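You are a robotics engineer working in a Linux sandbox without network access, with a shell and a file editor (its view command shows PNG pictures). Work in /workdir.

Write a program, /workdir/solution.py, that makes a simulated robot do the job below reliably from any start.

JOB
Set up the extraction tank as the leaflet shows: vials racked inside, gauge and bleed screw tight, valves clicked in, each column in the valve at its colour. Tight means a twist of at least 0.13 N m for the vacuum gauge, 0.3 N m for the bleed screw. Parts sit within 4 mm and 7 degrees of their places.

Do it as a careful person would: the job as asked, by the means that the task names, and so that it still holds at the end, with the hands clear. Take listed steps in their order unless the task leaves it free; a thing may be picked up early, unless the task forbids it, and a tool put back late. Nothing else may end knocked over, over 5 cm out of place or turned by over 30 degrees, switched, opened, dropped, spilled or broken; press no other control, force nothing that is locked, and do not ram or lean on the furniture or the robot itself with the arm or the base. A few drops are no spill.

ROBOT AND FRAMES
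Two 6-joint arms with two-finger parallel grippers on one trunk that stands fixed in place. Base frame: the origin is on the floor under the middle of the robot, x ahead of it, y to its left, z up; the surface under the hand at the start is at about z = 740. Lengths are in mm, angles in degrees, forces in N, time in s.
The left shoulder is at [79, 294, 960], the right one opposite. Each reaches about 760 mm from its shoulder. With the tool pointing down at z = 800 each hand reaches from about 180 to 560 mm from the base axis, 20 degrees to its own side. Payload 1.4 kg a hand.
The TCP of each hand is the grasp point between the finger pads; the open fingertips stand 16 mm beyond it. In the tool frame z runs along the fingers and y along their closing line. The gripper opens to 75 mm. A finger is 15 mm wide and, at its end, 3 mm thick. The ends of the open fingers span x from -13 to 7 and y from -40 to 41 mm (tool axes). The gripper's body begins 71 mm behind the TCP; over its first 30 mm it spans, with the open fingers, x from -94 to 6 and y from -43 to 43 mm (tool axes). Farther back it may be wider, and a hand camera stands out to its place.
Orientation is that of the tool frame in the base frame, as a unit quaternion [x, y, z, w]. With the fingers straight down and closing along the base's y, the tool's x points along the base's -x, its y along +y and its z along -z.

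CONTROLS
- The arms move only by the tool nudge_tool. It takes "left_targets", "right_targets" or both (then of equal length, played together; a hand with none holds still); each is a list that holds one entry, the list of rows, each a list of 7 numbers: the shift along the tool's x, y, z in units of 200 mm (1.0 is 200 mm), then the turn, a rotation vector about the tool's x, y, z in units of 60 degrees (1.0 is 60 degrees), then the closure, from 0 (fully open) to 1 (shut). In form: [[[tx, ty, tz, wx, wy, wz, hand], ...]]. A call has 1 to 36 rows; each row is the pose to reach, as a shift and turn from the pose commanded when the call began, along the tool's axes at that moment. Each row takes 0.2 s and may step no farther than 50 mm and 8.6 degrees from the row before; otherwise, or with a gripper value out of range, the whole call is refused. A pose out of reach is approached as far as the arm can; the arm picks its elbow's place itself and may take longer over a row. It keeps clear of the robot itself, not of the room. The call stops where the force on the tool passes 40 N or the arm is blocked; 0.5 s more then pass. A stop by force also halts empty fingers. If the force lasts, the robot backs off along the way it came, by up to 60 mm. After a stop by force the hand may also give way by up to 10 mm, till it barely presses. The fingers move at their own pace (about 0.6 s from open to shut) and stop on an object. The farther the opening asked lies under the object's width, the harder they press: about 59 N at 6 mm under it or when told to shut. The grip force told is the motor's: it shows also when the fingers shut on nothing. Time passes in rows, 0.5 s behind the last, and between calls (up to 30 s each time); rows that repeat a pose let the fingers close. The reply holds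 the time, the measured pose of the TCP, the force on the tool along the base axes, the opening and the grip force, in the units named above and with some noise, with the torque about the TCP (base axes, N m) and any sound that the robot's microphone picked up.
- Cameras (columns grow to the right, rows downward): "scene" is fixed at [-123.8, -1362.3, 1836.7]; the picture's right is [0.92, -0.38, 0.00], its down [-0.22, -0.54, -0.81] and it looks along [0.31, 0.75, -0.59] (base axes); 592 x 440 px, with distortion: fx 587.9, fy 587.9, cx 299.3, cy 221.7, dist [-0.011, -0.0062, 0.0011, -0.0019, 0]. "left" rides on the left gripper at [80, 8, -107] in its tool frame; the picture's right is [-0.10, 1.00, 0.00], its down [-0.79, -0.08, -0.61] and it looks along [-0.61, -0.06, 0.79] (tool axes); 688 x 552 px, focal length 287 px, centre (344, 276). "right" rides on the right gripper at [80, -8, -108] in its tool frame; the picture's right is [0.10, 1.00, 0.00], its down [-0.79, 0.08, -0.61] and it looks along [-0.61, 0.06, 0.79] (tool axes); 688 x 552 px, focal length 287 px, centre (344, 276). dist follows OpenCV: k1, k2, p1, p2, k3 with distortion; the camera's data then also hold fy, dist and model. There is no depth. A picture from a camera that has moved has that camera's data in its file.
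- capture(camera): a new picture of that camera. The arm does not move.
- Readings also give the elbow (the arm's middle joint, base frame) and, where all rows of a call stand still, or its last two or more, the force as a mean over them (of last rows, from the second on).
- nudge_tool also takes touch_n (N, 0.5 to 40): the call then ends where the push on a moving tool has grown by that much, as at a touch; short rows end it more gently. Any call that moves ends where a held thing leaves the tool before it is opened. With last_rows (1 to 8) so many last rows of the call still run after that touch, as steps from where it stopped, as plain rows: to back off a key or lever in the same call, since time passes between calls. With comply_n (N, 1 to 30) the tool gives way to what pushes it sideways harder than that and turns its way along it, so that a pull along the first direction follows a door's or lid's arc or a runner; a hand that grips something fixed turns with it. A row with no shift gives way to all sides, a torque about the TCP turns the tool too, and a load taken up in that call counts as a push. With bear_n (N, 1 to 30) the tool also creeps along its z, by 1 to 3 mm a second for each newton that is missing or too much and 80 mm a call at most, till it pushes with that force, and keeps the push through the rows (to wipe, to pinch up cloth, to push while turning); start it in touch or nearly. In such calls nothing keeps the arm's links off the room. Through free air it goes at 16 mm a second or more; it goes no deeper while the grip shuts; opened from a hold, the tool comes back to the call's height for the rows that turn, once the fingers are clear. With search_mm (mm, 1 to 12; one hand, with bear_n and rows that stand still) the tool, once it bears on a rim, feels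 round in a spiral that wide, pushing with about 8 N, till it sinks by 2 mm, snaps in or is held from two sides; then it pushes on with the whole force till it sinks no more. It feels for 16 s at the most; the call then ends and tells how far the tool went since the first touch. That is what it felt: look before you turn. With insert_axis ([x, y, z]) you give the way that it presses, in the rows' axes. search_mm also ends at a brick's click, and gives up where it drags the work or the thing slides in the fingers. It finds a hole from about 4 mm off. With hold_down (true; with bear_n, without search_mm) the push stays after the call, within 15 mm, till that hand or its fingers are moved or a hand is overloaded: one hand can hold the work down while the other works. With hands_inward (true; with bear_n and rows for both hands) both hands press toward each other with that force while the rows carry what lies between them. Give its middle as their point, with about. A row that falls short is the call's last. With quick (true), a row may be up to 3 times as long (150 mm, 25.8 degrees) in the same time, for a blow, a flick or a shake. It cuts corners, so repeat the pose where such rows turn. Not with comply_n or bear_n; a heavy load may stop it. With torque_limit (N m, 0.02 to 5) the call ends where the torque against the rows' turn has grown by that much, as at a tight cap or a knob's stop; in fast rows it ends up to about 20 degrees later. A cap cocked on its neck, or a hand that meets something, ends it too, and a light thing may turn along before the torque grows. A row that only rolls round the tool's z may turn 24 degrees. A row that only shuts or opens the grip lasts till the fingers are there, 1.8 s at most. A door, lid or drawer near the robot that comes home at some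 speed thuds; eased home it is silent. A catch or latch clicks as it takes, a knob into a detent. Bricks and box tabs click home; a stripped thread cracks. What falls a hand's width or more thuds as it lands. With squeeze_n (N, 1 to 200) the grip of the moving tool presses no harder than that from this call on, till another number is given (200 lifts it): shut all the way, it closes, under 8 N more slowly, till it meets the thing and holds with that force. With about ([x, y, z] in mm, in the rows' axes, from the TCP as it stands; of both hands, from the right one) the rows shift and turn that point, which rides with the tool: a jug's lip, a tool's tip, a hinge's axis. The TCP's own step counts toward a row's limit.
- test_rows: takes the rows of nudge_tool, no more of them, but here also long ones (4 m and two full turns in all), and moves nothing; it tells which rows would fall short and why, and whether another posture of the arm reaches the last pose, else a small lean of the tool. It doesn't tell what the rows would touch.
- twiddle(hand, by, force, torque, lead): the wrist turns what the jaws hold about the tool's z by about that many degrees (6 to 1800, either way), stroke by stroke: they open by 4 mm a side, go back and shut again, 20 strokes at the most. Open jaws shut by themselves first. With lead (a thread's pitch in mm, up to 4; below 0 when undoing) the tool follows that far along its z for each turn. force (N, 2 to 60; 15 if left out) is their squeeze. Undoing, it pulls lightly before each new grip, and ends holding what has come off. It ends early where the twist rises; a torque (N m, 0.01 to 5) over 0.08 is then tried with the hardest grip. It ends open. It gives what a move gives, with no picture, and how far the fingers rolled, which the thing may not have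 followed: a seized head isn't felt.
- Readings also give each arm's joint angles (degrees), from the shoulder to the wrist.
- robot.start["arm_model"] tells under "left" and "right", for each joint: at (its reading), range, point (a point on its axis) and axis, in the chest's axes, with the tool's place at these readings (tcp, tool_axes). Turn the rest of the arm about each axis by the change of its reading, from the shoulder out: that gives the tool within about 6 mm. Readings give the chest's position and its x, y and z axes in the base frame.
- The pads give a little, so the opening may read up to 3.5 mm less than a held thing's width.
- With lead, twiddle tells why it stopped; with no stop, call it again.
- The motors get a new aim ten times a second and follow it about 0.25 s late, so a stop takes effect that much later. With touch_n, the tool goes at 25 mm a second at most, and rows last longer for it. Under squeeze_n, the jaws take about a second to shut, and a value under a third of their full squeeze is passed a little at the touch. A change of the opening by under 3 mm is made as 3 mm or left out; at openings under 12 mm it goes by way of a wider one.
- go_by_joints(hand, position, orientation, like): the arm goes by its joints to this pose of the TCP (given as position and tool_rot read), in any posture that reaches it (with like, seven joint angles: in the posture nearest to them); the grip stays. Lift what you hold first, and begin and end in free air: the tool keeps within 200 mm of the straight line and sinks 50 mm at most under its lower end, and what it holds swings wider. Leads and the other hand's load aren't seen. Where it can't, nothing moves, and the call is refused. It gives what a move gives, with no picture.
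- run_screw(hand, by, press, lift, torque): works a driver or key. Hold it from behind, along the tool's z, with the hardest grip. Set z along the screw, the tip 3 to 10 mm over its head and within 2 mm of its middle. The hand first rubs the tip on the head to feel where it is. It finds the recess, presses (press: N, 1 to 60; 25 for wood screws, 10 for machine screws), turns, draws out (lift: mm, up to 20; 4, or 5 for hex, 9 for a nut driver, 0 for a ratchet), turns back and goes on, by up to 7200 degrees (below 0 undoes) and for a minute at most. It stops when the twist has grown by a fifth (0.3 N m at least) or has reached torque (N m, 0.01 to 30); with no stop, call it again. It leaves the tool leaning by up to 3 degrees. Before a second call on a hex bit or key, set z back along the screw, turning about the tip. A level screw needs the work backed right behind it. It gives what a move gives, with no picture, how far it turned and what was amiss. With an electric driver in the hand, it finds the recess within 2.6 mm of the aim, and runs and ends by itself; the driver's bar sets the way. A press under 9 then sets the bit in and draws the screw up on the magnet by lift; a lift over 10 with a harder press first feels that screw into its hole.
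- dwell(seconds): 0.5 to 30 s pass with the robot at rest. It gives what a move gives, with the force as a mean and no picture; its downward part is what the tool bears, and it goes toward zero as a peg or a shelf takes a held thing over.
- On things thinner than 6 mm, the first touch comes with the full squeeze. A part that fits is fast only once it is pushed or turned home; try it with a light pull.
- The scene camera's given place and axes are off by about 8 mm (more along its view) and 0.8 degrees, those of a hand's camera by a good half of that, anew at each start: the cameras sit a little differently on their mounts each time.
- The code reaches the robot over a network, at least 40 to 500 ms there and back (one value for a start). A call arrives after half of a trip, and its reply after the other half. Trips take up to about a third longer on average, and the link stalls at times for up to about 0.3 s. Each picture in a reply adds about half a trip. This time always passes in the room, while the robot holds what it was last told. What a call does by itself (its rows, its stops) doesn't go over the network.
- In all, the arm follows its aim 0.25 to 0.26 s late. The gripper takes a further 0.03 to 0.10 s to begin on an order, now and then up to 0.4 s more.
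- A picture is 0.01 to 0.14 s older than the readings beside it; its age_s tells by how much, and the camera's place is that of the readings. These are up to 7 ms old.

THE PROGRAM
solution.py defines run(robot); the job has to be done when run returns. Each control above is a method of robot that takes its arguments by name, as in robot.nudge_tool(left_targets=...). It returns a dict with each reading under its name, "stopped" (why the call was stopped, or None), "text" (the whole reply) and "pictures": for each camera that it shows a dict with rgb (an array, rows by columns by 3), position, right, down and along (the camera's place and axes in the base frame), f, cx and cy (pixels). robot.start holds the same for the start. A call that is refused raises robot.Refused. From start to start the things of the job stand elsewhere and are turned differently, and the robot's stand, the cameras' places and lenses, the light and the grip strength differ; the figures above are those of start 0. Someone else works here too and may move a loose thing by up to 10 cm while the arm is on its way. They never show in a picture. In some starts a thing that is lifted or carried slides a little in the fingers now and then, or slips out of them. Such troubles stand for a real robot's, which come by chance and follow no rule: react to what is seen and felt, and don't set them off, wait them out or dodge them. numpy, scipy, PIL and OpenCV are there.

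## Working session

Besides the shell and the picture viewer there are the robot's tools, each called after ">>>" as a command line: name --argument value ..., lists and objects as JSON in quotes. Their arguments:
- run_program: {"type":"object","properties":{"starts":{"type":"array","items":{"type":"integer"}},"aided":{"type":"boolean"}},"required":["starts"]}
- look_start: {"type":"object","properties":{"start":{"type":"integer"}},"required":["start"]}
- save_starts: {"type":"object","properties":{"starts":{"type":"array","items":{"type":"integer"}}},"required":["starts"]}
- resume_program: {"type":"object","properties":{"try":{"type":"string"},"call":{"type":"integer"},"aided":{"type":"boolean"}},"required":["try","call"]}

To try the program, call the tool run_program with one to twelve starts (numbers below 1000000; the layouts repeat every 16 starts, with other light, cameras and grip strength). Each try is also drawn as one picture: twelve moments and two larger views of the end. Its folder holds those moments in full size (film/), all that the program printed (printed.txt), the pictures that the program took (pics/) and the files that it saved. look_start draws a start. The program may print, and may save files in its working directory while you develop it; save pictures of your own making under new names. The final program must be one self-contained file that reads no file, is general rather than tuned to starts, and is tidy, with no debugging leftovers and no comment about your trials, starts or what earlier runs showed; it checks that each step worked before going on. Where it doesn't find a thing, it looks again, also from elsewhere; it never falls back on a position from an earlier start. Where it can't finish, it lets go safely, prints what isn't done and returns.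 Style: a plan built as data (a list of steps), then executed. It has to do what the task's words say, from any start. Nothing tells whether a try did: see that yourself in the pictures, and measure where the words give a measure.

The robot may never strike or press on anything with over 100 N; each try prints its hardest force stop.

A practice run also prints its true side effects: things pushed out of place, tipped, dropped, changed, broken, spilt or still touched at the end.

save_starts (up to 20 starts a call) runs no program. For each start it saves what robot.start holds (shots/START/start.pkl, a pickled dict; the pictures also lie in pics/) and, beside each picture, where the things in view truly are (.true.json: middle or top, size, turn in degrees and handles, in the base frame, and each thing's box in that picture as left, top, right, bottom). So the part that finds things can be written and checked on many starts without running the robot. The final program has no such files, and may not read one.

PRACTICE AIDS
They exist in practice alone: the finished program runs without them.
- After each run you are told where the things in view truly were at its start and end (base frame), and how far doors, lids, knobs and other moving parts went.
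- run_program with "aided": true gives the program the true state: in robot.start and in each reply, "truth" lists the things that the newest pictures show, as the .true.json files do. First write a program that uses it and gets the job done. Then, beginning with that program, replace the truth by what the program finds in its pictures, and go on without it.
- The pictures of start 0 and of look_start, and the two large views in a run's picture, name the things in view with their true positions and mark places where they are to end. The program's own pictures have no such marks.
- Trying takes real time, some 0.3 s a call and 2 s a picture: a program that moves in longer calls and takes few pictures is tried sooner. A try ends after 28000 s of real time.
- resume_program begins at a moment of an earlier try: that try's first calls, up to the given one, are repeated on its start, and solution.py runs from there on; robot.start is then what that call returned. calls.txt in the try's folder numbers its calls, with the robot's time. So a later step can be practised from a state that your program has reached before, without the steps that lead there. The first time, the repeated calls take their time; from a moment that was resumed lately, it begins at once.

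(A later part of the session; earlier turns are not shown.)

```bash
cd /workdir; cat src/h_hands.py
```

```text
# ---------------------------------------------------------------- picking and placing

FULL_SQUEEZE = 200
SQUEEZE = {"vial": 30, **dict.fromkeys(COLOURS, 30)}
PUSHES = (12, 18, 24, 30, 36)
# Where to try a seat, ahead of its middle and beside it, one try after the other.
PROBES = [(0, 0), (0, 0), (0, 0), (1, 0), (-1, 0), (0, 1), (0, -1)]

# torque is what to tighten to, with room to spare; drag is what shows that the thread has taken.
Thread = namedtuple("Thread", "torque squeeze drag")
THREADS = {"gauge": Thread(0.25, 30, 0.0), "screw": Thread(0.45, FULL_SQUEEZE, 0.11)}
LEAD = 1.5                                        # mm a turn


def downward(newtons):
    return np.array([0, 0, -newtons, 0, 0, 0.0])


def turned(T, centre, degrees):
    """A frame turned about the upright through a point."""
    return twisted(T, np.r_[0, 0, 0, np.radians(degrees) * UP], centre)


def is_seated(thing, seat):
    return not thing.lost and thing.parent is seat.host and is_in(thing, seat)


class Hands:
    """Takes hold of things and puts them down, looking before and after."""

    def __init__(self, body, belief, arms, eyes):
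        self.body, self.belief, self.arms, self.eyes = body, belief, arms, eyes

    def hover(self, hand, T, rise, opening=None):
        """Goes over a frame, drawn in toward the shoulder as far as the reach demands."""
        inward = unit((hand.chain.points[0] - T[:3, 3]) * [1, 1, 0])
        for back in range(0, 80, 4):
            q = hand.solve(shifted(T, rise * UP + back * inward))
            if q is not None:
                return self.arms.travel(hand, q, opening)
        raise Trouble("the %s hand can't reach that far" % hand.name)

    def confirm(self, hand, thing):
        """Looks whether a thing is where it is believed to be, and finds it if it isn't."""
        before = thing.middle()
        if self.eyes.look(hand, thing).get(thing, 1) > 0.45:
            return norm(thing.middle() - before) < 7
        back = hand.q
        self.eyes.relocate(thing, hand)
        if norm(thing.middle() - before) > 4:
            return False
        self.arms.park(self.belief.other(hand))
        self.arms.travel(hand, back)
        return True

    def stance(self, hand, thing, grip, seat=None, near=None):
        """The best way to stand at a thing or at its seat; a little tighter than planned will do."""
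        T, rise = (thing.pose(), lift_of(thing)) if seat is None else (seat_frame(seat), seat.depth + HOVER)
        room = Room(self.belief, hand, [thing], alone=True)
        for tight, higher in ((0, rise), (-3.5, rise - 8)):
            stance = Stances(room, thing, T, higher, seat is None, tight).best(grip, near)
            if stance.frame is not None:
                return stance
        raise Trouble("there is no room for the hand at the %s" % thing.name)

    def straddle(self, hand, thing, grip):
        """Brings the open fingers round a thing; gives their stance, or None if it has been moved."""
        self.arms.park(self.belief.other(hand))
        stance = self.stance(hand, thing, grip)
        over = apply(thing.pose(), thing.shape.extremes)[:, 2].max() + 30 - stance.frame[2, 3]
        self.hover(hand, stance.frame, over + 16, stance.opening)
        if not self.confirm(hand, thing):
            return None
        stance = self.stance(hand, thing, grip, near=hand.q)
        if gap(hand.pose(), stance.frame)[1] > 20:
            self.hover(hand, stance.frame, over + 16)
        hand.drive.closure = 1 - stance.opening / FULL_OPENING
        above, side = shifted(stance.frame, (over - 6) * UP), stance.frame[:3, 1]
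        slack = (stance.opening - grip.width) / 2
        for attempt in range(4):
            self.arms.follow(hand, self.arms.straight(hand, above))
            if abs((hand.pose() - above)[:3, 3] @ side) < 0.3 * slack + 0.3 * attempt and gap(hand.pose(), above)[0] < 6:
                break
            self.arms.rise(hand, 14)
        for attempt in range(5):
            self.arms.follow(hand, self.arms.straight(hand, stance.frame, 8), slop=6)
            stopped = self.body.stop
            error = (hand.pose() - stance.frame)[:3, 3]
            if (abs(error @ side) < 0.4 * slack + 1 + 0.5 * attempt and abs(error @ cross(UP, side)) < 2.2 + 0.6 * attempt
                    and -3.5 - 0.5 * attempt < error[2] < 2 + 0.5 * attempt):
                return stance
            self.arms.follow(hand, self.arms.straight(hand, above))
            if stopped or attempt and error[2] > 6:
                break
        raise Trouble("the fingers don't get round the %s" % thing.name)

    def shut(self, hand, thing, grip, squeeze):
        self.arms.open(hand, 0, squeeze_n=squeeze)
        if self.body.stop:
            self.arms.open(hand, 0)
        return grip.width - 5 < hand.opening < grip.width + 5.5

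    def grasp(self, hand, thing, grip):
        """Takes hold of a thing; gives the hand's stance, or None if the thing has been moved."""
        stance = self.straddle(hand, thing, grip)
        if stance is None:
            return None
        if not self.shut(hand, thing, grip, SQUEEZE.get(thing.kind, FULL_SQUEEZE)):
            self.let_go(hand, stance.opening, 50)
            self.eyes.relocate(thing, hand)
            raise Trouble("the fingers have missed the %s" % thing.name)
        # The pads centre the thing and turn it square to them, unless they have caught a long one by its edges.
        nominal = inverse(grip.frame)
        seen = min((inverse(hand.pose()) @ T for T in alike(thing, thing.pose())), key=lambda T: gap(T, nominal)[1])
        slide = (apply(seen, apply(grip.frame, PADS)) - PADS) * [1, 0, 1]
        askew = thing.big and hand.opening > grip.width + 0.6
        local = twisted(nominal, np.r_[slide, turn_of(seen[:3, :3] @ nominal[:3, :3].T) * [askew, 1, askew]], np.array(PADS, float))
        hand.source = Seat(None, thing.pose(), 8)
        doubt = grip_doubt(0.8, 2) + (spread(1, 4) if askew else spread(0.2, 0.5))
        self.belief.put(thing, hand.pose() @ local, doubt, hand, apply(hand.pose(), PADS))
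        hand.held, hand.gripped = thing, hand.opening
        return stance

    def let_go(self, hand, opening, rise):
        """Eases off, opens and lifts the hand."""
        self.arms.relax(hand)
        self.arms.open(hand, opening)
        self.arms.rise(hand, rise)

    def release(self, hand, seat, opening):
        thing, T = hand.held, seat_frame(seat)
        if seat.host is None:
            thing.sunk_to = 0.0
            T = shifted(T, (thing.middle() - apply(T, thing.shape.centre)) * [1, 1, 0])
            self.belief.put(thing, T, resting_doubt(thing, 2.5))
        else:
            thing.sunk_to = T[2, 3] + seat.depth
            T = thing.pose() if thing.big else shifted(T, max(offset_from(thing, seat)[1], 0) * UP)
            self.belief.put(thing, T, seated_doubt(thing, 1.5), seat.host)
        hand.held = None
        self.let_go(hand, opening, apply(T, thing.shape.extremes)[:, 2].max() + 36 - hand.pose()[2, 3])

    def carry(self, hand, seat):
        """Brings what a hand holds over a seat; gives the thing's frame to be within it, and the opening to let go with."""
        thing = hand.held
        for _ in range(3):
            stance = self.stance(hand, thing, Grip(inverse(thing.local), hand.opening, 0), seat)
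            final = inverse(seat_frame(seat)) @ stance.frame @ thing.local
            rim = -np.inf if seat.host is None else apply(seat.host.root().pose(), seat.host.root().shape.extremes)[:, 2].max()
            self.hover(hand, stance.frame, max(seat.depth, rim - seat_frame(seat)[2, 3] - 3) + HOVER)
            if seat.host is None or self.confirm(hand, seat.host):
                return final, stance.opening
        raise Trouble("the %s doesn't stay in its place" % seat.host.name)

    def aim_at(self, hand, seat, final, height):
        """The tool's frame at which what it holds is at a height over a seat."""
        return shifted(seat_frame(seat) @ final @ inverse(hand.held.local), height * UP)

    def height(self, hand, seat):
        return offset_from(hand.held, seat)[1]

    def lower(self, hand, mm):
        """Goes straight down from where the hand is, till it lags; the soft joints give way to what it meets."""
        start = hand.pose()
        for down in np.linspace(0, mm, int(abs(mm) / 12.5) + 2)[1:]:
            self.arms.follow(hand, self.arms.straight(hand, shifted(start, -down * UP), 4), slop=0)
            self.arms.check_hold(hand)
            if (start - hand.pose())[2, 3] < down - 6:
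                return

    def sink(self, hand, seat, final):
        """Guides a held thing down a deep seat, a little at a time, till it is near the bottom or held up."""
        while (height := self.height(hand, seat)) > 14:
            step = min(20 if hand.held.big else 11, height - 7)
            self.arms.follow(hand, self.arms.straight(hand, self.aim_at(hand, seat, final, height - step), 6), slop=0)
            if self.height(hand, seat) > height - 0.35 * step:
                return
        self.lower(hand, self.height(hand, seat) + 3)

    def bear(self, hand, start, end):
        """Changes the force that a hand bears down with; says whether the arm has stood it."""
        ramp = np.r_[np.linspace(start, end, int(abs(end - start) / 4) + 2)[1:], end]
        return self.arms.follow(hand, [hand.q] * len(ramp), [downward(force) for force in ramp], slop=0)

    def press(self, hand, pushes):
        """Bears down on a held thing, ever harder, till it is heard to snap in; then eases off."""
        snaps, last = self.body.snaps, 0.0
        for newtons in np.unique(np.minimum(pushes, 0.93 * hand.chain.strength(hand.q))):
            last = newtons * self.bear(hand, last, newtons)
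            if not last or self.body.snaps > snaps:
                break
        self.bear(hand, last, 0)
        self.arms.check_hold(hand)

    def peck(self, hand, seat, final):
        """Lines a held thing up just over a seat's mouth and lowers it with a light push."""
        for attempt in range(5):
            mouth = self.aim_at(hand, seat, final, seat.depth + 4)
            high = shifted(mouth, 9 * UP)
            self.arms.follow(hand, self.arms.straight(hand, high) + self.arms.straight(hand, mouth, 4, high), slop=5)
            if offset_from(hand.held, seat)[0] < 0.7 + 0.2 * attempt + 0.8 * hand.held.big:
                break
        self.lower(hand, self.height(hand, seat) - max(seat.depth - 15, seat.slack - 7))
        if seat.depth > 15:
            if hand.held.big:
                self.eyes.look(hand)
            beside, above, _ = offset_from(hand.held, seat)
            if above < seat.depth - 8 and beside < 4 + 3 * hand.held.big:
                self.sink(hand, seat, final)
        if self.height(hand, seat) > seat.slack - 3:
            self.press(hand, [5])
        if seat.lock == "snap" and self.height(hand, seat) < seat.slack + 1:
            self.press(hand, PUSHES[:1])

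    def has_entered(self, hand, seat, snaps):
        """Whether a held thing is in its seat, by feel and by sight; it is made fast there if the grip allows."""
        thing = hand.held
        if self.body.snaps == snaps and self.height(hand, seat) < seat.slack + 2 and seat.depth < 15:
            self.eyes.look(hand)
        beside, above, lean = offset_from(thing, seat)
        entered = is_in(thing, seat) or not thing.big and beside < 7 and -5 < above < seat.slack - 1.5 and lean < 15
        if seat.lock == "thread":
            entered = thing.fast = self.catches(hand, seat) if THREADS[thing.kind].drag else entered
        elif seat.lock == "snap":
            if entered and self.body.snaps == snaps and tilt_of(hand.pose()) < 32:
                self.press(hand, PUSHES[1:])
            thing.fast = self.body.snaps > snaps
        return entered or thing.fast

    def insert(self, hand, seat):
        """Puts what a hand holds into a seat and keeps hold of it; gives the opening to let go with."""
        thing, snaps = hand.held, self.body.snaps
        final, opening = self.carry(hand, seat)
        if seat.host is None:
            self.arms.follow(hand, self.arms.straight(hand, self.aim_at(hand, seat, final, 6), 6))
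            self.lower(hand, self.height(hand, seat) + 3)
            return opening
        for attempt, (ahead, beside) in enumerate(PROBES):
            if attempt in (2, 5) or attempt == 0 and seat.depth < 15 and not thing.big:
                self.eyes.side_look(hand, apply(seat_frame(seat), seat.depth * UP))
            side = hand.pose()[:3, 1] @ seat.host.pose()[:3, :3] * [1, 1, 0]
            probe = (2.5 if thing.big else 1.3) * (ahead * cross(side, UP) + beside * side)
            self.peck(hand, seat._replace(frame=shifted(seat.frame, probe)), final)
            if self.has_entered(hand, seat, snaps):
                return opening
            lift = seat.depth + HOVER - self.height(hand, seat)
            self.arms.rise(hand, lift)
            self.arms.check_hold(hand)
            if not thing.big and self.eyes.has_come_along(hand, seat):
                self.lower(hand, lift + 2)
                return opening
            if not self.confirm(hand, seat.host) or gap(hand.pose(), self.aim_at(hand, seat, final, 0))[1] > 15:
                final, opening = self.carry(hand, seat)
        raise Trouble("the %s doesn't go into the %s" % (thing.name, seat.host.name))

    def transfer(self, hand, thing, grip, seat):
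        """Picks a thing up and puts it in a seat; says whether it is there."""
        lift = lift_of(thing)
        if self.grasp(hand, thing, grip) is None:
            return False
        thing.sunk_to = 0.0
        self.arms.rise(hand, lift + 8)
        self.arms.check_hold(hand)
        self.eyes.look(hand)
        self.release(hand, seat, self.insert(hand, seat))
        self.confirm(hand, thing)
        return is_seated(thing, seat)

    def upright_grip(self, thing, seat, merit):
        """The hand and the grip from above that suit some work on a seated thing best."""
        planner, options = Planner(self.belief, thing, -1.0), []
        for (now, then), grip in product(zip(planner.source, planner.at(seat)), grips(thing.kind)):
            if tilt_of(grip.frame) < 46 and np.isfinite(then.best(grip).cost + now.best(grip).cost):
                cost = grip.cost + now.best(grip).cost + 3 * thing.failed.count((now.hand.name, id(grip)))
                options.append((cost - merit(now.hand, now.best(grip)), now.hand, grip))
        if not options:
            raise Trouble("no hand gets at the %s from above" % thing.name)
        return min(options, key=lambda option: option[0])[1:]

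    def click(self, hand, thing, grip, seat):
        """Takes hold of a thing that rests in its seat and presses it home; says whether it was there to be taken."""
        snaps, stance = self.body.snaps, self.grasp(hand, thing, grip)
        if stance is None:
            return False
        self.press(hand, PUSHES + (42,) * (len(thing.failed) > 0))
        self.release(hand, seat, stance.opening)
        thing.fast = self.body.snaps > snaps
        self.confirm(hand, thing)
        if not thing.fast:
            raise Trouble("the %s hasn't clicked in" % thing.name)
        return True

    def choose(self, thing, seat, keep_off, aside):
        """The hand, the grip and the seat of a thing's next transfer; small things that hem it in are moved first."""
        for _ in range(3):
            for tight in (0, -2.5):
                plan = Planner(self.belief, thing, tight).plan(seat, keep_off, aside)
                if plan:
                    return plan[1:]
            near = [other for other in self.belief.known() if not other.big and other is not thing and other.parent is None]
            for other in sorted(near, key=lambda other: norm(other.middle() - thing.middle()))[:3]:
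                plan = Planner(self.belief, other).plan(None, lambda places: np.linalg.norm(places - thing.middle()[:2], axis=1) < 130, True)
                if plan and norm(other.middle() - thing.middle()) < thing.shape.radius + 90:
                    self.transfer(plan[1], other, *plan[2:])
                    break
            else:
                break
        raise Trouble("no hand can bring the %s to its place" % thing.name)

    def move(self, thing, seat, keep_off=nowhere, aside=False):
        """Takes a thing one move nearer to a seat, or with aside to a stop; says whether that has gone as planned."""
        clicking = not aside and seat.lock == "snap" and is_seated(thing, seat)
        if clicking:
            hand, grip = self.upright_grip(thing, seat, lambda hand, stance: min(hand.chain.strength(hand.solve(stance.frame)), 42) / 4)
        else:
            hand, grip, seat = self.choose(thing, seat, keep_off, aside)
        try:
            return (self.click if clicking else self.transfer)(hand, thing, grip, seat)
        except Trouble as trouble:
            print("Trying again, since %s." % trouble)
            thing.failed.append((hand.name, id(grip)))
            self.recover()
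            return False

    def bring(self, thing, seat):
        """Sees to it that a thing is in a seat."""
        thing.goal = seat
        for _ in range(10):
            self.eyes.review(thing)
            if thing.parent is seat.host and not thing.fast and not is_in(thing, seat):
                self.eyes.relocate(thing)
            if thing.fast or is_seated(thing, seat) and seat.lock != "snap":
                return
            self.move(thing, seat)
        raise Trouble("the %s couldn't be brought to its place" % thing.name)

    def put_aside(self, thing, keep_off, seat):
        """Gets a thing out of a zone, to where it is handy for a seat; says whether that has worked."""
        try:
            for _ in range(3):
                self.eyes.review(thing)
                if not keep_off(thing.middle()[None, :2])[0] or self.move(thing, seat, keep_off, True):
                    return True
        except Trouble as trouble:
            print("Leaving the %s where it is, since %s." % (thing.name, trouble))
            self.recover()
        return False

    # ------------------------------------------------------------ after a mishap

    def recover(self):
        """Leaves both hands empty, with what they held put down safely."""
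        for hand in self.belief.hands.values():
            if hand.held is not None:
                self.arms.relax(hand)
                try:
                    if hand.holds():
                        self.set_down(hand)
                except Trouble as trouble:
                    print("Letting go, since %s." % trouble)
            if hand.held is not None:
                self.abandon(hand)

    def set_down(self, hand):
        """Puts what a hand holds in the handiest free place; a thing that is fast stays where it is."""
        thing, stop = hand.held, hand.source
        if thing.fast:
            return self.release(hand, thing.goal, hand.opening + 14)
        self.arms.rise(hand, 30)
        self.eyes.look(hand)
        if not thing.big:
            planner, grip = Planner(self.belief, thing), Grip(inverse(thing.local), hand.opening, 0)
            side, best = list(self.belief.hands.values()).index(hand), np.inf
            for extra, seat in planner.stops(nowhere, (90, 75, 105, 60, 120, 40, 20)):
                stances = planner.at(seat)[side]
                if extra + stances.bound(grip) < best and extra + stances.best(grip).cost < best:
                    best, stop = extra + stances.best(grip).cost, seat
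        self.release(hand, stop, self.insert(hand, stop))
        self.confirm(hand, thing)

    def abandon(self, hand):
        """Lowers what a hand still holds onto whatever is under it and lets go; the thing has to be found anew."""
        thing, room = hand.held, Room(self.belief, hand, alone=True)
        if hand.holds():
            self.arms.rise(hand, -next((mm for mm in range(0, 300, 3) if room.distance(
                apply(shifted(thing.pose(), -mm * UP), thing.shape.cloud)) < 0), 0))
        hand.held = None
        self.belief.lose(thing)
        self.let_go(hand, min(hand.gripped + 16, FULL_OPENING), 40)

    # ------------------------------------------------------------ screwing

    def sweep(self, hand, thing, T, opening):
        """The widest range of turns about an upright thing that a hand has from a frame, as its two ends in degrees."""
        room, ends = Room(self.belief, hand, [thing], alone=True), [0, 0]
        for k, step in enumerate((-5, 5)):
            while abs(ends[k]) < 220 and ends[1] - ends[0] < 300:
                S = turned(T, thing.middle(), ends[k] + step)
                q = hand.solve(S)
                if q is None or hand.leeway(q) < 5 or min(room.clearance(S, opening), room.arm_room(q, opening)) < 1:
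                    break
                ends[k] += step
        return ends

    def swing(self, hand, T, centre, start, end, newtons=0.0, pace=7.0, **options):
        """Turns a hand from one angle to another about the upright through a point; says whether it got there."""
        path = [hand.solve(turned(T, centre, angle)) for angle in np.linspace(start, end, int(abs(end - start) / pace) + 2)[1:]]
        if any(q is None for q in path):
            raise Trouble("the %s hand can't turn that far" % hand.name)
        return self.arms.follow(hand, path, [downward(newtons)] * len(path), slop=0 if newtons else 5, **options)

    def catches(self, hand, seat):
        """Whether the thread of a held thing has taken: a little turn then meets some drag."""
        thing, T, drags = hand.held, hand.pose(), []
        beside, above, _ = offset_from(thing, seat)
        if beside > 5 or above > seat.slack + 2:
            return False
        centre = thing.middle()
        angles = np.linspace(0, max(self.sweep(hand, thing, T, hand.opening)[0], -48), 5)
        for start, end in zip(angles, angles[1:]):
            self.swing(hand, T, centre, start, end, 5, 4)
            drags.append(hand.drive.torque[2])
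        self.arms.check_hold(hand)
        return angles[-1] > -20 or np.mean(drags[1:]) > THREADS[thing.kind].drag

    def screw_down(self, thing, seat, torque):
        """Turns a thing stroke by stroke, till two strokes in a row have run up against a torque."""
        def merit(hand, stance):
            low, high = self.sweep(hand, thing, *stance[1:])
            return min(high - low, 220) / 50 - 10 * (high - low < 40) - abs(tilt_of(stance.frame) - 15) / 10

        hand, grip = self.upright_grip(thing, seat, merit)
        stance = self.straddle(hand, thing, grip)
        if stance is None:
            raise Trouble("the %s doesn't stay in its place" % thing.name)
        centre, height = thing.middle(), np.clip(offset_from(thing, seat)[1], 0, seat.slack)
        low, high = self.sweep(hand, thing, shifted(stance.frame, -height * UP), stance.opening)
        angle = turns = stops = 0
        try:
            while stops < 2 and turns < seat.slack / LEAD + 2:
                T = shifted(stance.frame, -min(LEAD * turns + 1, height + 1) * UP)
                start = min(high, angle + 70) if stops else high
                self.swing(hand, T, centre, angle, start)
                if not self.shut(hand, thing, grip, THREADS[thing.kind].squeeze):
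                    raise Trouble("the fingers have missed the %s" % thing.name)
                self.bear(hand, 0, 8)
                free = self.swing(hand, T, centre, start, low, 8, 3 if stops else 7, torque_limit=torque)
                stops = 0 if free and hand.drive.torque[2] < torque else stops + 1
                halfway = (low + start) / 2
                angle = halfway + np.degrees(angle_about(UP, turned(T, centre, halfway)[:3, 1], hand.pose()[:3, 1]))
                turns += max(start - angle, 20) / 360
                self.arms.relax(hand)
                self.arms.open(hand, stance.opening)
        finally:
            self.let_go(hand, stance.opening, 45)
            thing.local = shifted(thing.local, -min(LEAD * turns, height) * UP)
            self.belief.loosen(thing, spread([0.3, 0.3, 3], 0.3), thing.middle())
        return hand

    def tighten(self, thing, seat):
        """Screws a thing tight, and looks whether it has come all the way down."""
        for share in (1, 1.2, 1.4):
            self.eyes.relocate(thing, self.screw_down(thing, seat, share * THREADS[thing.kind].torque))
            if thing.parent is not seat.host:
                break
            if offset_from(thing, seat)[1] < 2.2:
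                return
        raise Trouble("the %s doesn't get tight" % thing.name)

    # ------------------------------------------------------------ the bench and the tank

    def feels_bench(self, hand, x, y):
        """Whether the shut fingers meet the bench at a place."""
        self.arms.park(self.belief.other(hand))
        room = Room(self.belief, hand)
        for yaw in (0, -45, 45, -90, 90):
            T = tool([x, y, BENCH], yaw * hand.side, 5) @ frame([0, 0, -16])
            under, *over = [hand.solve(shifted(T, z * UP)) for z in (-15, 20, 70)]
            if all(q is not None and room.passage(q, 0) > 6 for q in over) and under is not None and hand.trunk_room(under, 20) > 22:
                self.arms.travel(hand, over[1], 0)
                self.arms.follow(hand, self.arms.straight(hand, shifted(T, 10 * UP)))
                done = self.arms.follow(hand, self.arms.straight(hand, shifted(T, -14 * UP), 4), slop=0)
                met = (done or bool(self.body.stop)) and abs(hand.pose()[2, 3] - T[2, 3]) < 6
                self.arms.rise(hand, 70)
                return met
        return False

    def wall_grip(self, hand, T, pitch):
        """The tool's frame that pinches the end wall on a hand's side, for a frame of the tank."""
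        left = T[:3, 0] * np.sign(T[1, 0])
        return tool(T[:3, 3] + hand.side * 126.5 * left + 83 * UP, heading(left) - 90, pitch) @ frame([8, 0, -7])

    def draw(self, tank, goal):
        """Slides the tank over the bench with both hands."""
        hands, pitches = list(self.belief.hands.values()), {}
        for hand in hands:
            for pitch in range(15, 70, 5):
                postures = [hand.solve(shifted(self.wall_grip(hand, T, pitch), z * UP)) for T in (tank.pose(), goal) for z in (0, 45)]
                if all(q is not None and hand.leeway(q) > 5 for q in postures):
                    pitches.setdefault(hand, pitch)
            if hand not in pitches:
                raise Trouble("the tank is out of reach")
        for hand in hands:
            self.arms.park(hand)
        for hand in hands:
            self.hover(hand, self.wall_grip(hand, tank.pose(), pitches[hand]), 45, 26)
            if not self.confirm(hand, tank):
                return
        for hand in hands:
            for z in (26, 0):
                self.arms.follow(hand, self.arms.straight(hand, shifted(self.wall_grip(hand, tank.pose(), pitches[hand]), z * UP), 8))
        for hand in hands:
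            self.arms.open(hand, 0, squeeze_n=FULL_SQUEEZE)
        pull = 7.0
        for _ in range(4 * all(2 < hand.opening < 11 for hand in hands)):
            start, before = tank.pose(), [hand.pose() for hand in hands]
            if norm((goal - start)[:2, 3]) < 5:
                break
            shares = np.linspace(0, 1, int(gap(start, goal)[0] / 5) + 3)[1:]
            paths = {hand.name: [hand.solve(blend(start, goal, s) @ inverse(start) @ T) for s in shares] for hand, T in zip(hands, before)}
            if any(q is None for path in paths.values() for q in path):
                break
            wrench = np.r_[pull * unit((goal - start)[:3, 3]), 0, 0, 0]
            self.body.follow(paths, {name: [wrench] * len(shares) for name in paths}, slop=0)
            self.arms.sync()
            (a, b), (c, d) = [apply(T, PADS) for T in before], [apply(hand.pose(), PADS) for hand in hands]
            moved = np.r_[(c + d - a - b) / 2 * [1, 1, 0], angle_about(UP, b - a, d - c) * UP]
            tank.local = twisted(tank.local, moved, (a + b) / 2)
            self.belief.loosen(tank, resting_doubt(tank, 2.5), tank.middle())
            pull += 1.5
        self.body.follow({hand.name: [hand.q] * 2 for hand in hands}, slop=0)
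        for hand in hands:
            self.arms.open(hand, 26)
        for hand in hands:
            self.arms.rise(hand, 45)
        for hand in hands:
            self.confirm(hand, tank)
```

```bash
cd /workdir; cat src/d_search.py src/g_grips.py
```

```text
# ---------------------------------------------------------------- finding things

def marks(tone, weight, x=(0,), y=(0,), z=(0,), beside=(0,)):
    """Points of a thing that show a tone (or, with a weight below zero, don't); beside is across the line of sight."""
    points = np.array([[a, b, c, d] for a in x for b in y for c in z for d in beside], float)
    return tone, weight, points


def both(*values):
    return [sign * value for value in values for sign in (-1, 1)]


def block_marks(tone, x, y, z):
    return [marks(tone, 1, both(x - 6, 0.62 * x, x / 5), both(y - 6), [z]),
            marks(tone, -0.6, both(x - 15, x / 3), both(y + 12), [z / 2]), marks(tone, -0.4, both(x + 12), both(6), [z / 2])]


MARKS = {
    "lid": [marks(colour, 0.2, [x - 5, x + 5], both(28), [12]) for x, colour in zip(SLOTS, COLOURS)],
    "rack": block_marks("teal", 121, 30, 3) + [marks("teal", 0.5, both(85, 51, 17), both(8), [52])],
    "tank": [marks("black", 0.6, both(135, 90, 30), both(45), [7]), marks("black", 0.4, both(126, 80, 30), both(35), [92]),
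             marks("floor", 0.4, both(110, 60, 20), both(15), [13]), marks("black", -0.6, both(110, 60, 20), both(15), [13])],
    "strip": block_marks("slate", 118, 16, 14) + [marks("black", 0.3, STORES, z=[14])],
    "tray": block_marks("slate", 118, 19, 24) + [marks("brown", 0.3, STORES, z=[30])],
    "vial": [marks("brown", 1, z=[30, 45, 58], beside=both(3)), marks("brown", -0.7, z=[30, 45, 58], beside=both(12)),
             marks("brown", -0.2, z=[82])],
    "gauge": [marks("white", 1, both(8), both(8), [33]), marks("brass", 0.5, z=[3], beside=both(4)),
              marks("black", 0.4, z=[20], beside=both(19)), marks("white", -0.7, z=[33], beside=both(23)),
              marks("black", -0.2, z=[20], beside=both(27))],
    "screw": [marks("brass", 1, z=[18, 26], beside=both(7)), marks("brass", -0.7, z=[18, 26], beside=both(18)),
              marks("brass", -0.4, z=[-18, 50])],
    "valve": [marks("black", 1, z=[15, 22, 28], beside=both(2.5)), marks("black", -0.8, z=[15, 22, 28], beside=both(11)),
              marks("black", -0.25, z=[42]), marks("black", -0.25, z=[3]), marks("white", 0.15, z=[4])],
    **{colour: [marks(colour, 1, z=[29, 38, 47], beside=both(3)), marks(colour, -0.6, z=[29, 47], beside=both(12)),
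                marks(colour, -0.4, z=[12, 66]), marks("white", 0.3, z=[16, 62, 68])] for colour in COLOURS},
}
TILTS = {"vial": [0, 0, 90], "valve": [90, 90, 0, 180], "gauge": [0, 0, 0, 54, 90, 180], "screw": [0, 0, 0, 74, 90, 180],
         **{colour: [0, 0, 90, 90, 55, 180] for colour in COLOURS}}
TELLTALES = {"lid": 5, "gauge": 2}                # how many of a thing's first marks a search may start from
HOLDERS = {"strip": (5, 14), "tray": (5, 24)}     # the heights of a hole's floor and of its mouth
HOLDER_OF = {"vial": "tray", "valve": "strip", **dict.fromkeys(COLOURS, "strip")}
SLOPPY = {"black": 0.14, "white": 0.05, "floor": 0.02}
# The height that a thing is most nearly mirrored about, and the gain of support and the amount of edges that show it reversed.
ENDS = {"valve": (21, 0.17, 30), **dict.fromkeys(COLOURS, (38.75, 0.035, 85))}


def end_for_end(kind):
    return frame([0, 0, 2 * ENDS[kind][0]], np.diag([1.0, -1.0, -1.0]))


def likeness(image, tone, gloss=0.0, ceiling=np.inf):
    """From 0 to 1: how much each pixel looks like a tone, in light or shade."""
    own = np.log(np.minimum(np.array(TONES[tone]) + gloss, ceiling) + 0.06).astype(np.float32)
    logs = np.log(image + np.float32(0.06)) - own
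    light = logs.mean(-1)
    hue = ((logs - light[..., None]) ** 2).sum(-1) / (0.012 + 0.4 * norm(own - own.mean()) + SLOPPY.get(tone, 0)) ** 2
    darker, lighter = {"black": (1.5, 0.22), "white": (0.17, 1.0), "slate": (0.5, 0.25), "floor": (0.2, 0.3)}.get(tone, (0.7, 0.4))
    return np.exp(-0.5 * (hue + (light / np.where(light < 0, darker, lighter)) ** 2))


class Relief:
    """How high over the bench something can rest at each place: on top of some things, or else at a given level."""

    def __init__(self, things, level=0.0):
        self.heights = np.full((100, 200), level)
        for thing in things:
            cloud = apply(thing.pose(), thing.shape.cloud)
            np.maximum.at(self.heights, self.cells(cloud[:, :2]), cloud[:, 2] - BENCH)
        raised = self.heights[self.heights > 3]
        self.levels = raised if len(raised) else [level]

    def cells(self, places):
        return tuple(np.clip(places / 10 + [0, 100], 0, [99, 199]).astype(int).T)

    def __call__(self, places):
        return self.heights[self.cells(places)]


def enlarged(coarse):
    return cv2.resize(coarse, None, fx=COARSE, fy=COARSE, interpolation=cv2.INTER_NEAREST)


class Search:
    """Looks for things in several pictures by scoring a great many poses."""

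    def __init__(self, belief, views, relief=None):
        self.belief, self.views, self.relief = belief, views, relief
        self.eyes = [view.eye() for view in views]
        self.random = np.random.default_rng(0)
        self.maps = {}
        self.covers = [belief.rendering(view) for view in views]

    def map(self, k, tone):
        """Likeness to a tone; not a number where a known thing accounts for that tone."""
        if (k, tone) not in self.maps:
            depth, colour, _ = self.covers[k]
            known = cv2.dilate((np.isfinite(depth) & (likeness(colour, tone) > 0.3)).astype(np.uint8), np.ones((2, 2)))
            view, glosses = self.views[k], (0, 0.22) if tone in COLOURS else (0,)
            like = np.max([likeness(view.image, tone, gloss, view.ceiling) for gloss in glosses], 0).astype(np.float16)
            like[enlarged(known) > 0] = np.nan
            self.maps[k, tone] = like
        return self.maps[k, tone]

    def holes(self, kind):
        """Where a thing of a kind could stand in a holder."""
        holders = [thing for thing in self.belief.known() if thing.kind == HOLDER_OF.get(kind)]
        return np.array([apply(holder.pose(), [x, 0, 0])[:2] for holder in holders for x in STORES]).reshape(-1, 2)

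    def frames(self, kind, poses):
        """Places, axes and hidden heights for rows of x and y of the middle, heading and tilt."""
        shape, levels = SHAPES[kind], np.zeros((len(poses), 2))
        if self.relief is not None:
            ahead = shape.half[0] * np.c_[np.cos(np.radians(poses[:, 2])), np.sin(np.radians(poses[:, 2]))] * (shape.radius > 60)
            levels[:, 0] = np.max([self.relief(poses[:, :2] + share * ahead) for share in (-0.8, -0.4, 0, 0.4, 0.8)], 0)
        for hole in self.holes(kind):
            levels[(np.linalg.norm(poses[:, :2] - hole, axis=1) < 5) & (poses[:, 3] == 0)] = HOLDERS[HOLDER_OF[kind]]
        R = Rotation.from_euler("ZY", poses[:, 2:], degrees=True).as_matrix()
        lowest = (R[:, 2] @ shape.extremes.T).min(1)
        return np.c_[poses[:, :2] - (R @ shape.centre)[:, :2], BENCH + levels[:, 0] - lowest], R, levels[:, 1]

    def score(self, kind, poses):
        places, R, _ = self.frames(kind, poses)
        total, count = np.zeros(len(poses)), np.zeros(len(poses))
        local = np.vstack([points for _, _, points in MARKS[kind]])
        centres = (places[:, None] + local[:, :3] @ R.transpose(0, 2, 1)).astype(np.float32)
        for k, (view, eye) in enumerate(zip(self.views, self.eyes)):
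            beside = unit(np.cross(R[:, :, 2], places - eye[:3, 3])).astype(np.float32)
            pixels, ahead = view.project(eye.astype(np.float32), centres + local[:, 3:].astype(np.float32) * beside[:, None])
            u, v = np.clip(pixels + 0.5, 0, view.size - 1).astype(int).transpose(2, 0, 1)
            shown = view.inside(pixels) & (ahead[..., 2] > 40) & (self.covers[k][0][v // COARSE, u // COARSE] > ahead[..., 2] - 6)
            first, worth, seen = 0, 0, 0
            for tone, weight, points in MARKS[kind]:
                part = slice(first, first + len(points))
                first = part.stop
                like = self.map(k, tone)[v[:, part], u[:, part]].astype(np.float32)
                valid = shown[:, part] & ~np.isnan(like)
                worth = worth + weight * np.where(valid, like - 0.25 * (weight > 0), 0).mean(1)
                seen = seen + (weight > 0) * weight * valid.mean(1)
            total += np.maximum(worth, -0.1)
            count += seen
        return total / (count + 0.8)

    def seeds(self, kind, count, zone):
        """Random poses that each bring one of the thing's marks onto a pixel of its tone."""
        poses = []
        for k, (view, eye) in enumerate(zip(self.views, self.eyes)):
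            tone, _, points = MARKS[kind][k % TELLTALES.get(kind, 1)]
            v, u = np.nonzero((self.map(k, tone) > 0.45) & (enlarged(self.covers[k][0]) > 130))
            if len(u):
                pick = self.random.integers(len(u), size=4 * count // len(self.views))
                rays = view.rays(eye, np.c_[u[pick], v[pick]])
                tries = np.c_[np.zeros((len(pick), 2)), self.random.uniform(-180, 180, len(pick)),
                              self.random.choice(TILTS.get(kind, [0]), len(pick))]
                tries[::2, 2] = 90 * np.round(tries[::2, 2] / 90) + wrap(tries[::2, 2], 90) / 4
                places, R, _ = self.frames(kind, tries)
                mark = places + np.einsum("nij,nj->ni", R, points[self.random.integers(len(points), size=len(pick)), :3])
                if self.relief is not None:
                    mark[:, 2] += self.random.choice(self.relief.levels, len(pick)) - self.relief(tries[:, :2])
                reach = (mark[:, 2] - eye[2, 3]) / np.minimum(rays[:, 2], -1e-3)
                tries[:, :2] = eye[:2, 3] + reach[:, None] * rays[:, :2] - mark[:, :2]
                poses.append(tries[zone(tries[:, :2]) & (reach < 650)])
        poses = np.vstack(poses + [np.zeros((0, 4))])
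        crowd = np.unique(poses[:, :2] // 12, axis=0, return_inverse=True, return_counts=True)
        return poses[np.argsort(self.random.random(len(poses)) * crowd[2][crowd[1].ravel()] ** 0.7)[:count]]

    def varied(self, kind, poses, mm):
        """Poses near the given ones; when the scatter is wide, some small things get another way to rest."""
        shape, count = SHAPES[kind], len(poses)
        poses, noise = poses.copy(), self.random.normal(size=(count, 5)) * mm
        if mm > 3 and shape.radius < 60:
            poses[::2, 2:] = np.c_[self.random.uniform(-180, 180, count), self.random.choice(TILTS.get(kind, [0]), count)][::2]
        along = np.radians(poses[:, 2])
        poses[:, :2] += noise[:, :2] + 2 * (shape.radius > 60) * noise[:, 4:] * np.c_[np.cos(along), np.sin(along)]
        poses[:, 2] += noise[:, 2] * 60 / shape.radius
        poses[:, 3] += noise[:, 3] * 30 / shape.radius * (poses[:, 3] % 180 > 0)
        return poses

    def candidates(self, kind, wanted, zone):
        """The best poses at places apart from each other."""
        shape = SHAPES[kind]
        poses = self.seeds(kind, 3000 + 250 * wanted, zone)
        if not len(poses):
            return []
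        scores = self.score(kind, poses)
        for mm in (6, 5, 4, 3, 2, 1.4, 1):
            order = np.argsort(-scores)
            poses, scores = poses[order], scores[order]
            free, groups = np.ones(len(poses), bool), []
            while free.any() and len(groups) < (3 if mm > 4 else 1) * wanted:
                offsets = poses[:, :2] - poses[free.argmax(), :2]
                if shape.radius > 60:
                    offsets = offsets @ spin(poses[free.argmax(), 2])[:2, :2] * [0.12, 0.6]
                near = free & (np.linalg.norm(offsets, axis=1) < 13 + 0.2 * shape.radius * (shape.radius < 60))
                near &= (poses[:, 3] == 0) == (poses[free.argmax(), 3] == 0)
                groups.append(np.resize(np.flatnonzero(near)[:6], 60 if mm > 4 else 150))
                free &= ~near
            tries = self.varied(kind, poses[np.concatenate(groups)], mm)
            poses, scores = np.vstack([poses, tries]), np.r_[scores, self.score(kind, tries)]
        holes = self.holes(kind)
        poses = np.vstack([poses[[group[0] for group in groups]], np.c_[holes, np.zeros_like(holes)][zone(holes)]])
        return [(score, frame(place, R), hidden) for score, place, R, hidden in zip(self.score(kind, poses), *self.frames(kind, poses))
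                if score > 0.03]

    def verify(self, kind, T, hidden):
        """Fits the edges in the nearest pictures; gives the thing and the share of its edges that are there."""
        thing = Thing(kind, None)
        thing.local, thing.sunk_to = T, BENCH + hidden + 1
        lengthwise = np.r_[T[:3, 0] * 8 * (kind in HOLDERS), 0, 0, 0]
        doubt, fits = resting_doubt(thing, 3) + np.outer(lengthwise, lengthwise), []
        middle = apply(T, thing.shape.centre)
        for k in np.argsort([norm(eye[:3, 3] - middle) for eye in self.eyes]):
            view = self.views[k]
            self.belief.advance(view.readings)
            fit = Fit(view, thing, thing.local, doubt + self.belief.slack(view.hand, middle), self.belief.scene())
            if fit.amount > 5:
                fits.append(fit)
                if fit.support > 0.5:
                    gain = doubt @ np.linalg.inv(doubt + self.belief.slack(view.hand, middle) + 1e-9 * np.eye(6))
                    thing.local = twisted(thing.local, gain @ fit.moved, apply(thing.local, thing.shape.centre))
                    doubt = doubt - gain @ (doubt - np.linalg.inv(np.linalg.inv(fit.doubt) + fit.weight) @ gain.T)
                    doubt = (doubt + doubt.T) / 2
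            if len(fits) == 4:
                break
        return thing, sum(fit.amount * fit.support for fit in fits) / (sum(fit.amount for fit in fits) + 6)

    def find(self, wanted, zone, spare, least):
        """For counts of kinds, the best things that don't overlap."""
        rated = []
        for kind, count in wanted.items():
            for score, T, hidden in self.candidates(kind, 2 * count + spare, zone):
                ends = [T, T @ end_for_end(kind)] if kind in ENDS and abs(T[2, 2]) < 0.5 else [T]
                thing, support = max((self.verify(kind, end, hidden) for end in ends), key=lambda pair: pair[1])
                cloud = apply(thing.local, thing.shape.cloud)
                cloud = cloud[cloud[:, 2] > thing.sunk_to]
                room = np.min([np.full(len(cloud), -0.5)] + [other.shape.distance(apply(inverse(other.pose()), cloud))
                                                             for other in self.belief.known()], 0)
                support += 0.08 * (hidden > 0) - 0.05 * (0.25 < abs(T[2, 2]) < 0.98)
                support -= 0.03 * max(-room.min() - 2, 0) + 2 * max(np.mean(room < -0.5) - 0.1, 0)
                if support > least - 0.12 * thing.big:
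                    rated.append((support + 0.5 * score, thing))
        found = []
        for _, thing in sorted(rated, key=lambda pair: -pair[0]):
            apart = all(other.shape.distance(apply(inverse(other.pose()), thing.middle()[None]))[0] > 1
                        for other in found + self.belief.known() if other.kind not in ("tank", "rack"))
            if apart and sum(other.kind == thing.kind for other in found) < wanted[thing.kind]:
                found.append(thing)
        return found


def resting_doubt(thing, mm, share=1.0):
    """How unsure the pose is of a thing that lies, is perched or stands in a holder or on the bench; share scales all but its place."""
    lowest = apply(thing.pose(), thing.shape.extremes)[:, 2].min()
    if lowest > max(BENCH + 4, thing.sunk_to):
        return spread([mm, mm, 4 * share], [6 * share, 6 * share, 60 * mm / thing.shape.radius])
    if abs(thing.pose()[2, 2]) < 0.98:
        return spread([mm, mm, 1.5 * share], [5 * share, 5 * share, 60 * mm / thing.shape.radius])
    if thing.sunk_to > BENCH + 5:
        return spread([mm, mm, 0.5 * share], [1.5 * share, 1.5 * share, 1])
    return spread([mm, mm, 0.3 * share], [0.15 * share, 0.15 * share, 40 * mm / thing.shape.radius])

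# ---------------------------------------------------------------- choosing grips

Grip = namedtuple("Grip", "frame width cost")     # the tool's frame within the thing's
Stance = namedtuple("Stance", "cost frame opening")

HOVER = 14.0                                      # how far over its seat's mouth a thing is held for a last look
TIPS, PADS = (1, 0, 11.5), (-1, 0, 7)             # points between the fingers that a thing's axis may pass through
BULGES = [(-90, 0, -71), (80, 0, -107)]           # the back of the gripper, and the camera
ROUND_GRIPS = {"vial": [59, 45], "valve": [25.5], "gauge": [25], "screw": [20.5], **dict.fromkeys(COLOURS, [60, 45, 32])}
LONG_GRIPS = {"rack": (48, 28.0, PADS), "lid": (20.5, 30.2, TIPS)}


@lru_cache(maxsize=None)
def grips(kind):
    """The ways to hold a kind of thing."""
    shape, found = SHAPES[kind], []
    if kind in LONG_GRIPS:
        height, width, pinch = LONG_GRIPS[kind]
        return [Grip(tool([x, 0, height], yaw, pitch) @ frame(np.negative(pinch)), width, abs(x) / 12 + abs(pitch) / 25)
                for x in (-34, -17, 0, 17, 34) for yaw in (0, 180) for pitch in (-15, 0, 12, 24)]
    for rank, height in enumerate(ROUND_GRIPS[kind]):
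        width = 2 * max(radius for _, _, radius, low, high in shape.rods if low <= height <= high)
        for pitch in (-135, -120, -105, -90, -75, -60, -45, -38, -30, -15, 0, 15, 30, 45, 55, 65, 75, 82, 90, 105, 120, 135, 142):
            for pinch in (PADS, TIPS):
                T = tool([0, 0, height], 0, pitch) @ frame(np.negative(pinch))
                snag = -gripper(round(width), 1).distance(apply(inverse(T), shape.cloud)).min()
                end_on = kind == "valve" and -60 < pitch < -20           # the camera would look down its axis
                if snag < 2.6:
                    found.append(Grip(T, width, abs(pitch - 15) / 70 + (pinch is TIPS) + 0.3 * rank + 2.5 * (snag > 1) + 3 * end_on))
    if kind == "valve":                           # end to end, for one that lies where no finger fits beside it
        lying = frame(shape.centre, turn([0, -np.pi / 2, 0]))
        found += [Grip(lying @ tool([0, 0, 0], yaw, pitch) @ frame(np.negative(TIPS)), 2 * shape.half[2], 3 + abs(pitch) / 40)
                  for yaw in (-90, 90) for pitch in (-30, -15, 0, 15, 30, 45)]
    return found


def tilt_of(T):
    """By how many degrees a tool frame is off pointing straight down."""
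    return np.degrees(np.arccos(np.clip(-T[2, 2], -1, 1)))


def lift_of(thing):
    return max(0.0, thing.sunk_to - thing.pose()[2, 3]) + 28


def alike(thing, T):
    """Frames in which a thing would look the same as in a given one."""
    if thing.big:
        return [T]
    axis, height = T[:3, 2], ROUND_GRIPS[thing.kind][0]
    if abs(axis[2]) > 0.985:
        R = np.diag([1.0, np.sign(axis[2]), np.sign(axis[2])])
        return [frame(T[:3, 3] + height * (axis - R[:, 2]), spin(angle) @ R) for angle in range(0, 360, 15)]
    level = unit(cross(UP, axis))
    R = np.c_[cross(level, axis), level, axis]
    return [frame(T[:3, 3], R @ spin(angle)) for angle in (0, 180, 13, -13, 167, 193, 25, -25, 155, 205)]


# Ways to straddle a thing: cost, room at each finger, a shift across and along it, a turn and a lean.
STRADDLES = [(0, 7, 0, 0, 0, 0), (1.2, 4.5, 0, 0, 0, 0), (2.2, 2.5, 0, 0, 0, 0)]
SKEW_STRADDLES = sorted(STRADDLES + [(2.4 + 0.5 * abs(across) + 0.2 * abs(along) + 0.05 * abs(degrees), 4, across, along, degrees, 0)
                                     for across in (0, -2, 2, -4.5, 4.5, -7, 7) for along in (0, -4, 4) for degrees in (0, -20, 20)])
LEANING_STRADDLES = STRADDLES + [(2.4 + 0.3 * abs(lean), 6, 0, 0, 0, lean) for lean in (-7, 7, -12, 12, -17, 17)]


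class Stances:
    """Rates how a hand can come straight down to take up, or to put down, a thing that has a frame."""

    def __init__(self, room, thing, T, rise, taking, tight=0.0):
        self.room, self.hand, self.frames, self.rise = room, room.hand, alike(thing, T), rise
        self.tight = tight                        # the least clearance that will do
        self.care = 1 if taking else 2
        self.widest = 0 if thing.big else 2 * thing.shape.rods[:, 2].max()
        self.straddles = STRADDLES
        if taking and (thing.big or abs(T[2, 2]) < 0.3):
            self.straddles = LEANING_STRADDLES if thing.big else SKEW_STRADDLES
        self.reached, self.rated = {}, {}

    def awkwardness(self, T, q, leeway):
        tilt, bend = tilt_of(T), abs(np.degrees(q[4]) - 90)
        return (self.care * (max(0, tilt - 30) / 25 + max(0, tilt - 56) / 6) + 6 * abs(T[2, 1]) + 20 * max(0, abs(T[2, 1]) - 0.27)
                + 4 * (self.care - 1) * max(0, T[2, 0] - 0.35)
                + max(0, 14 - leeway) / 5 + bend / 100 + max(0, bend - 38) ** 2 / 200 + 0.25 * abs(q[5]))

    def reachable(self, grip, near=None):
        """The tool frames in reach for a grip, each with what its posture costs."""
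        if id(grip) not in self.reached:
            options = []
            for T in (T @ grip.frame for T in self.frames):
                in_the_open = T[2, 2] < 0.1 and apply(T, BULGES)[:, 2].min() > BENCH
                low = self.hand.solve(T, False) if in_the_open else None
                high = None if low is None else self.hand.solve(shifted(T, self.rise * UP), False)
                leeway = 0 if high is None else min(self.hand.leeway(low), self.hand.leeway(high))
                if leeway > 1:
                    options.append((self.awkwardness(T, low, leeway) + (0 if near is None else 2 * np.abs(high - near).max()), T))
            self.reached[id(grip)] = sorted(options, key=lambda option: option[0])
        return self.reached[id(grip)]

    def bound(self, grip):
        """What a grip costs here at least."""
        if id(grip) in self.rated:
            return self.rated[id(grip)].cost
        return self.reachable(grip)[0][0] if self.reachable(grip) else np.inf

    def best(self, grip, near=None):
        if id(grip) not in self.rated:
            best = Stance(np.inf, None, None)
            for (cost, T), (extra, slack, across, along, degrees, lean) in product(self.reachable(grip, near), self.straddles):
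                if cost + extra < best.cost:
                    opening, least = max(grip.width, self.widest - 1) + 2 * slack, 5.0
                    ahead = cross(UP, T[:3, 1])
                    S = twisted(T, np.r_[across * T[:3, 1] + along * ahead, np.radians(degrees * UP + lean * ahead)], apply(T, TIPS))
                    for z in (0, 10, 22, 36, self.rise):
                        if least > self.tight and z <= self.rise and cost + extra + 0.6 * (5 - least) < best.cost:
                            least = min(least, self.room.clearance(shifted(S, z * UP), opening))
                    total = cost + extra + 0.6 * (5 - least)
                    q = self.hand.solve(S) if least > self.tight and total < best.cost else None
                    if q is not None and self.room.arm_room(q, opening) > 2 * self.tight:
                        total += max(0, 30 - self.hand.trunk_room(q, opening)) / 7
                        best = min(best, Stance(total, S, opening), key=lambda stance: stance.cost)
            self.rated[id(grip)] = best
        return self.rated[id(grip)]


def nowhere(places):
    return np.zeros(len(places), bool)


class Planner:
    """Chooses the hand and the grip for a transfer, and a stop on the way where one grip won't do."""

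    def __init__(self, belief, thing, tight=0.0):
        self.belief, self.thing, self.tight = belief, thing, tight
        self.rooms = [Room(belief, hand, [thing], alone=True) for hand in belief.hands.values()]
        self.others = [other for other in belief.known() if other is not thing and other.root() not in belief.hands.values()]
        self.source = [Stances(room, thing, thing.pose(), lift_of(thing), True, tight) for room in self.rooms]

    def at(self, seat):
        return [Stances(room, self.thing, seat_frame(seat), seat.depth + HOVER, False, self.tight) for room in self.rooms]

    def options(self, ends):
        """Each grip of each hand with its own cost, and what it costs at least at one end of a transfer; the cheapest first."""
        options = [(grip.cost + 3 * self.thing.failed.count((end.hand.name, id(grip))), end.bound(grip), side, grip)
                   for side, end in enumerate(ends) for grip in grips(self.thing.kind)]
        return sorted(options, key=lambda option: option[0] + option[1])

    def transfer(self, ends, others, limit=np.inf):
        """The least cost under a limit of a transfer between two places, and its hand and grip."""
        choice = None
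        for own, bound, side, grip in self.options(ends):
            if own + bound >= limit:
                break
            here, there = ends[side], others[side]
            if own + bound + there.bound(grip) < limit and own + here.best(grip).cost + there.bound(grip) < limit:
                cost = own + here.best(grip).cost + there.best(grip).cost
                if cost < limit:
                    limit, choice = cost, (here.hand, grip)
        return limit, choice

    def open_spots(self, keep_off):
        """Handy places on the bench with room around them."""
        (front, right), (back, left) = self.belief.area
        spots = np.array([[x, y, BENCH + 7] for x in np.arange(front + 22, back - 20, 12) for y in np.arange(right + 15, left - 10, 12)])
        free = np.min([other.shape.distance(apply(inverse(other.pose()), spots)) for other in self.others], 0)
        reach = np.min([np.linalg.norm(spots[:, :2] - room.hand.chain.points[0, :2], axis=1) for room in self.rooms], 0)
        merit = (np.minimum(free, 70) + 0.4 * np.minimum(spots[:, 0] - front, 60) - 0.15 * np.abs(reach - 330)
                 - 0.05 * np.linalg.norm(spots - self.thing.middle(), axis=1))
        merit[(free < 26) | keep_off(spots[:, :2])] = -np.inf
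        for _ in range(8):
            if np.isfinite(merit.max()):
                spot = spots[merit.argmax()]
                merit[np.linalg.norm(spots - spot, axis=1) < 110] = -np.inf
                yield spot

    def stops(self, keep_off, tilts=(90,)):
        """Places to put the thing down, each with a surcharge: on the bench, and in empty holes."""
        thing, seats = self.thing, []
        stands = thing.kind in ("gauge", "screw") and thing.pose()[2, 2] > -0.7
        poses = [(0, 0)] * stands + list(product(range(0, 360, 45), tilts[stands:]))
        for spot, (yaw, tilt) in product(self.open_spots(keep_off), poses):
            R = Rotation.from_euler("ZY", (yaw, tilt), degrees=True).as_matrix()
            place = np.r_[(spot - R @ thing.shape.centre)[:2], BENCH - (thing.shape.extremes @ R[2]).min()]
            rolls_off = (1 + 2 * (thing.kind == "vial")) * abs(R[1, 2]) * max(0, 1.5 - (spot[0] - self.belief.area[0, 0]) / 80)
            extra = 2 * (thing.kind == "vial") + rolls_off + abs(wrap(tilt, 90)) / 4 + 6 * stands * (tilt > 0)
            seats.append((extra + norm(place - thing.middle()) / 150, Seat(None, frame(place, R), 10)))
        for holder in (other for other in self.others if other.kind == HOLDER_OF.get(thing.kind)):
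            floor, mouth = HOLDERS[holder.kind]
            for x in STORES:
                top = apply(holder.pose(), [[x, 0, mouth + 10]])
                if all(other.shape.distance(apply(inverse(other.pose()), top))[0] > 12
                       for other in self.others + [thing] if other is not holder):
                    seats.append((2.0, Seat(holder, frame([x, 0, floor]), mouth - floor)))
        return sorted(seats, key=lambda pair: pair[0])

    def plan(self, seat, keep_off=nowhere, aside=False):
        """The cost, the hand, the grip and the seat of the next transfer, if there is one; with aside, of one to a stop."""
        goal = seat and self.at(seat)
        best, choice = (np.inf, None) if aside else self.transfer(self.source, goal)
        first = seat
        if best > 11 and not self.thing.big:
            best -= 4
            for extra, stop in self.stops(keep_off):
                between = self.at(stop)
                least = min(sum(self.options(goal)[0][:2]), 40) if goal else 0
                cost, leg = self.transfer(self.source, between, best - extra - least)
                if leg:
                    onward, second = self.transfer(goal, between, best - extra - cost) if goal else (0, True)
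                    onward = onward if second else 40
                    if extra + cost + onward < best - 0.3:
                        best, choice, first = extra + cost + onward, leg, stop
        return choice and (best, *choice, first)
```

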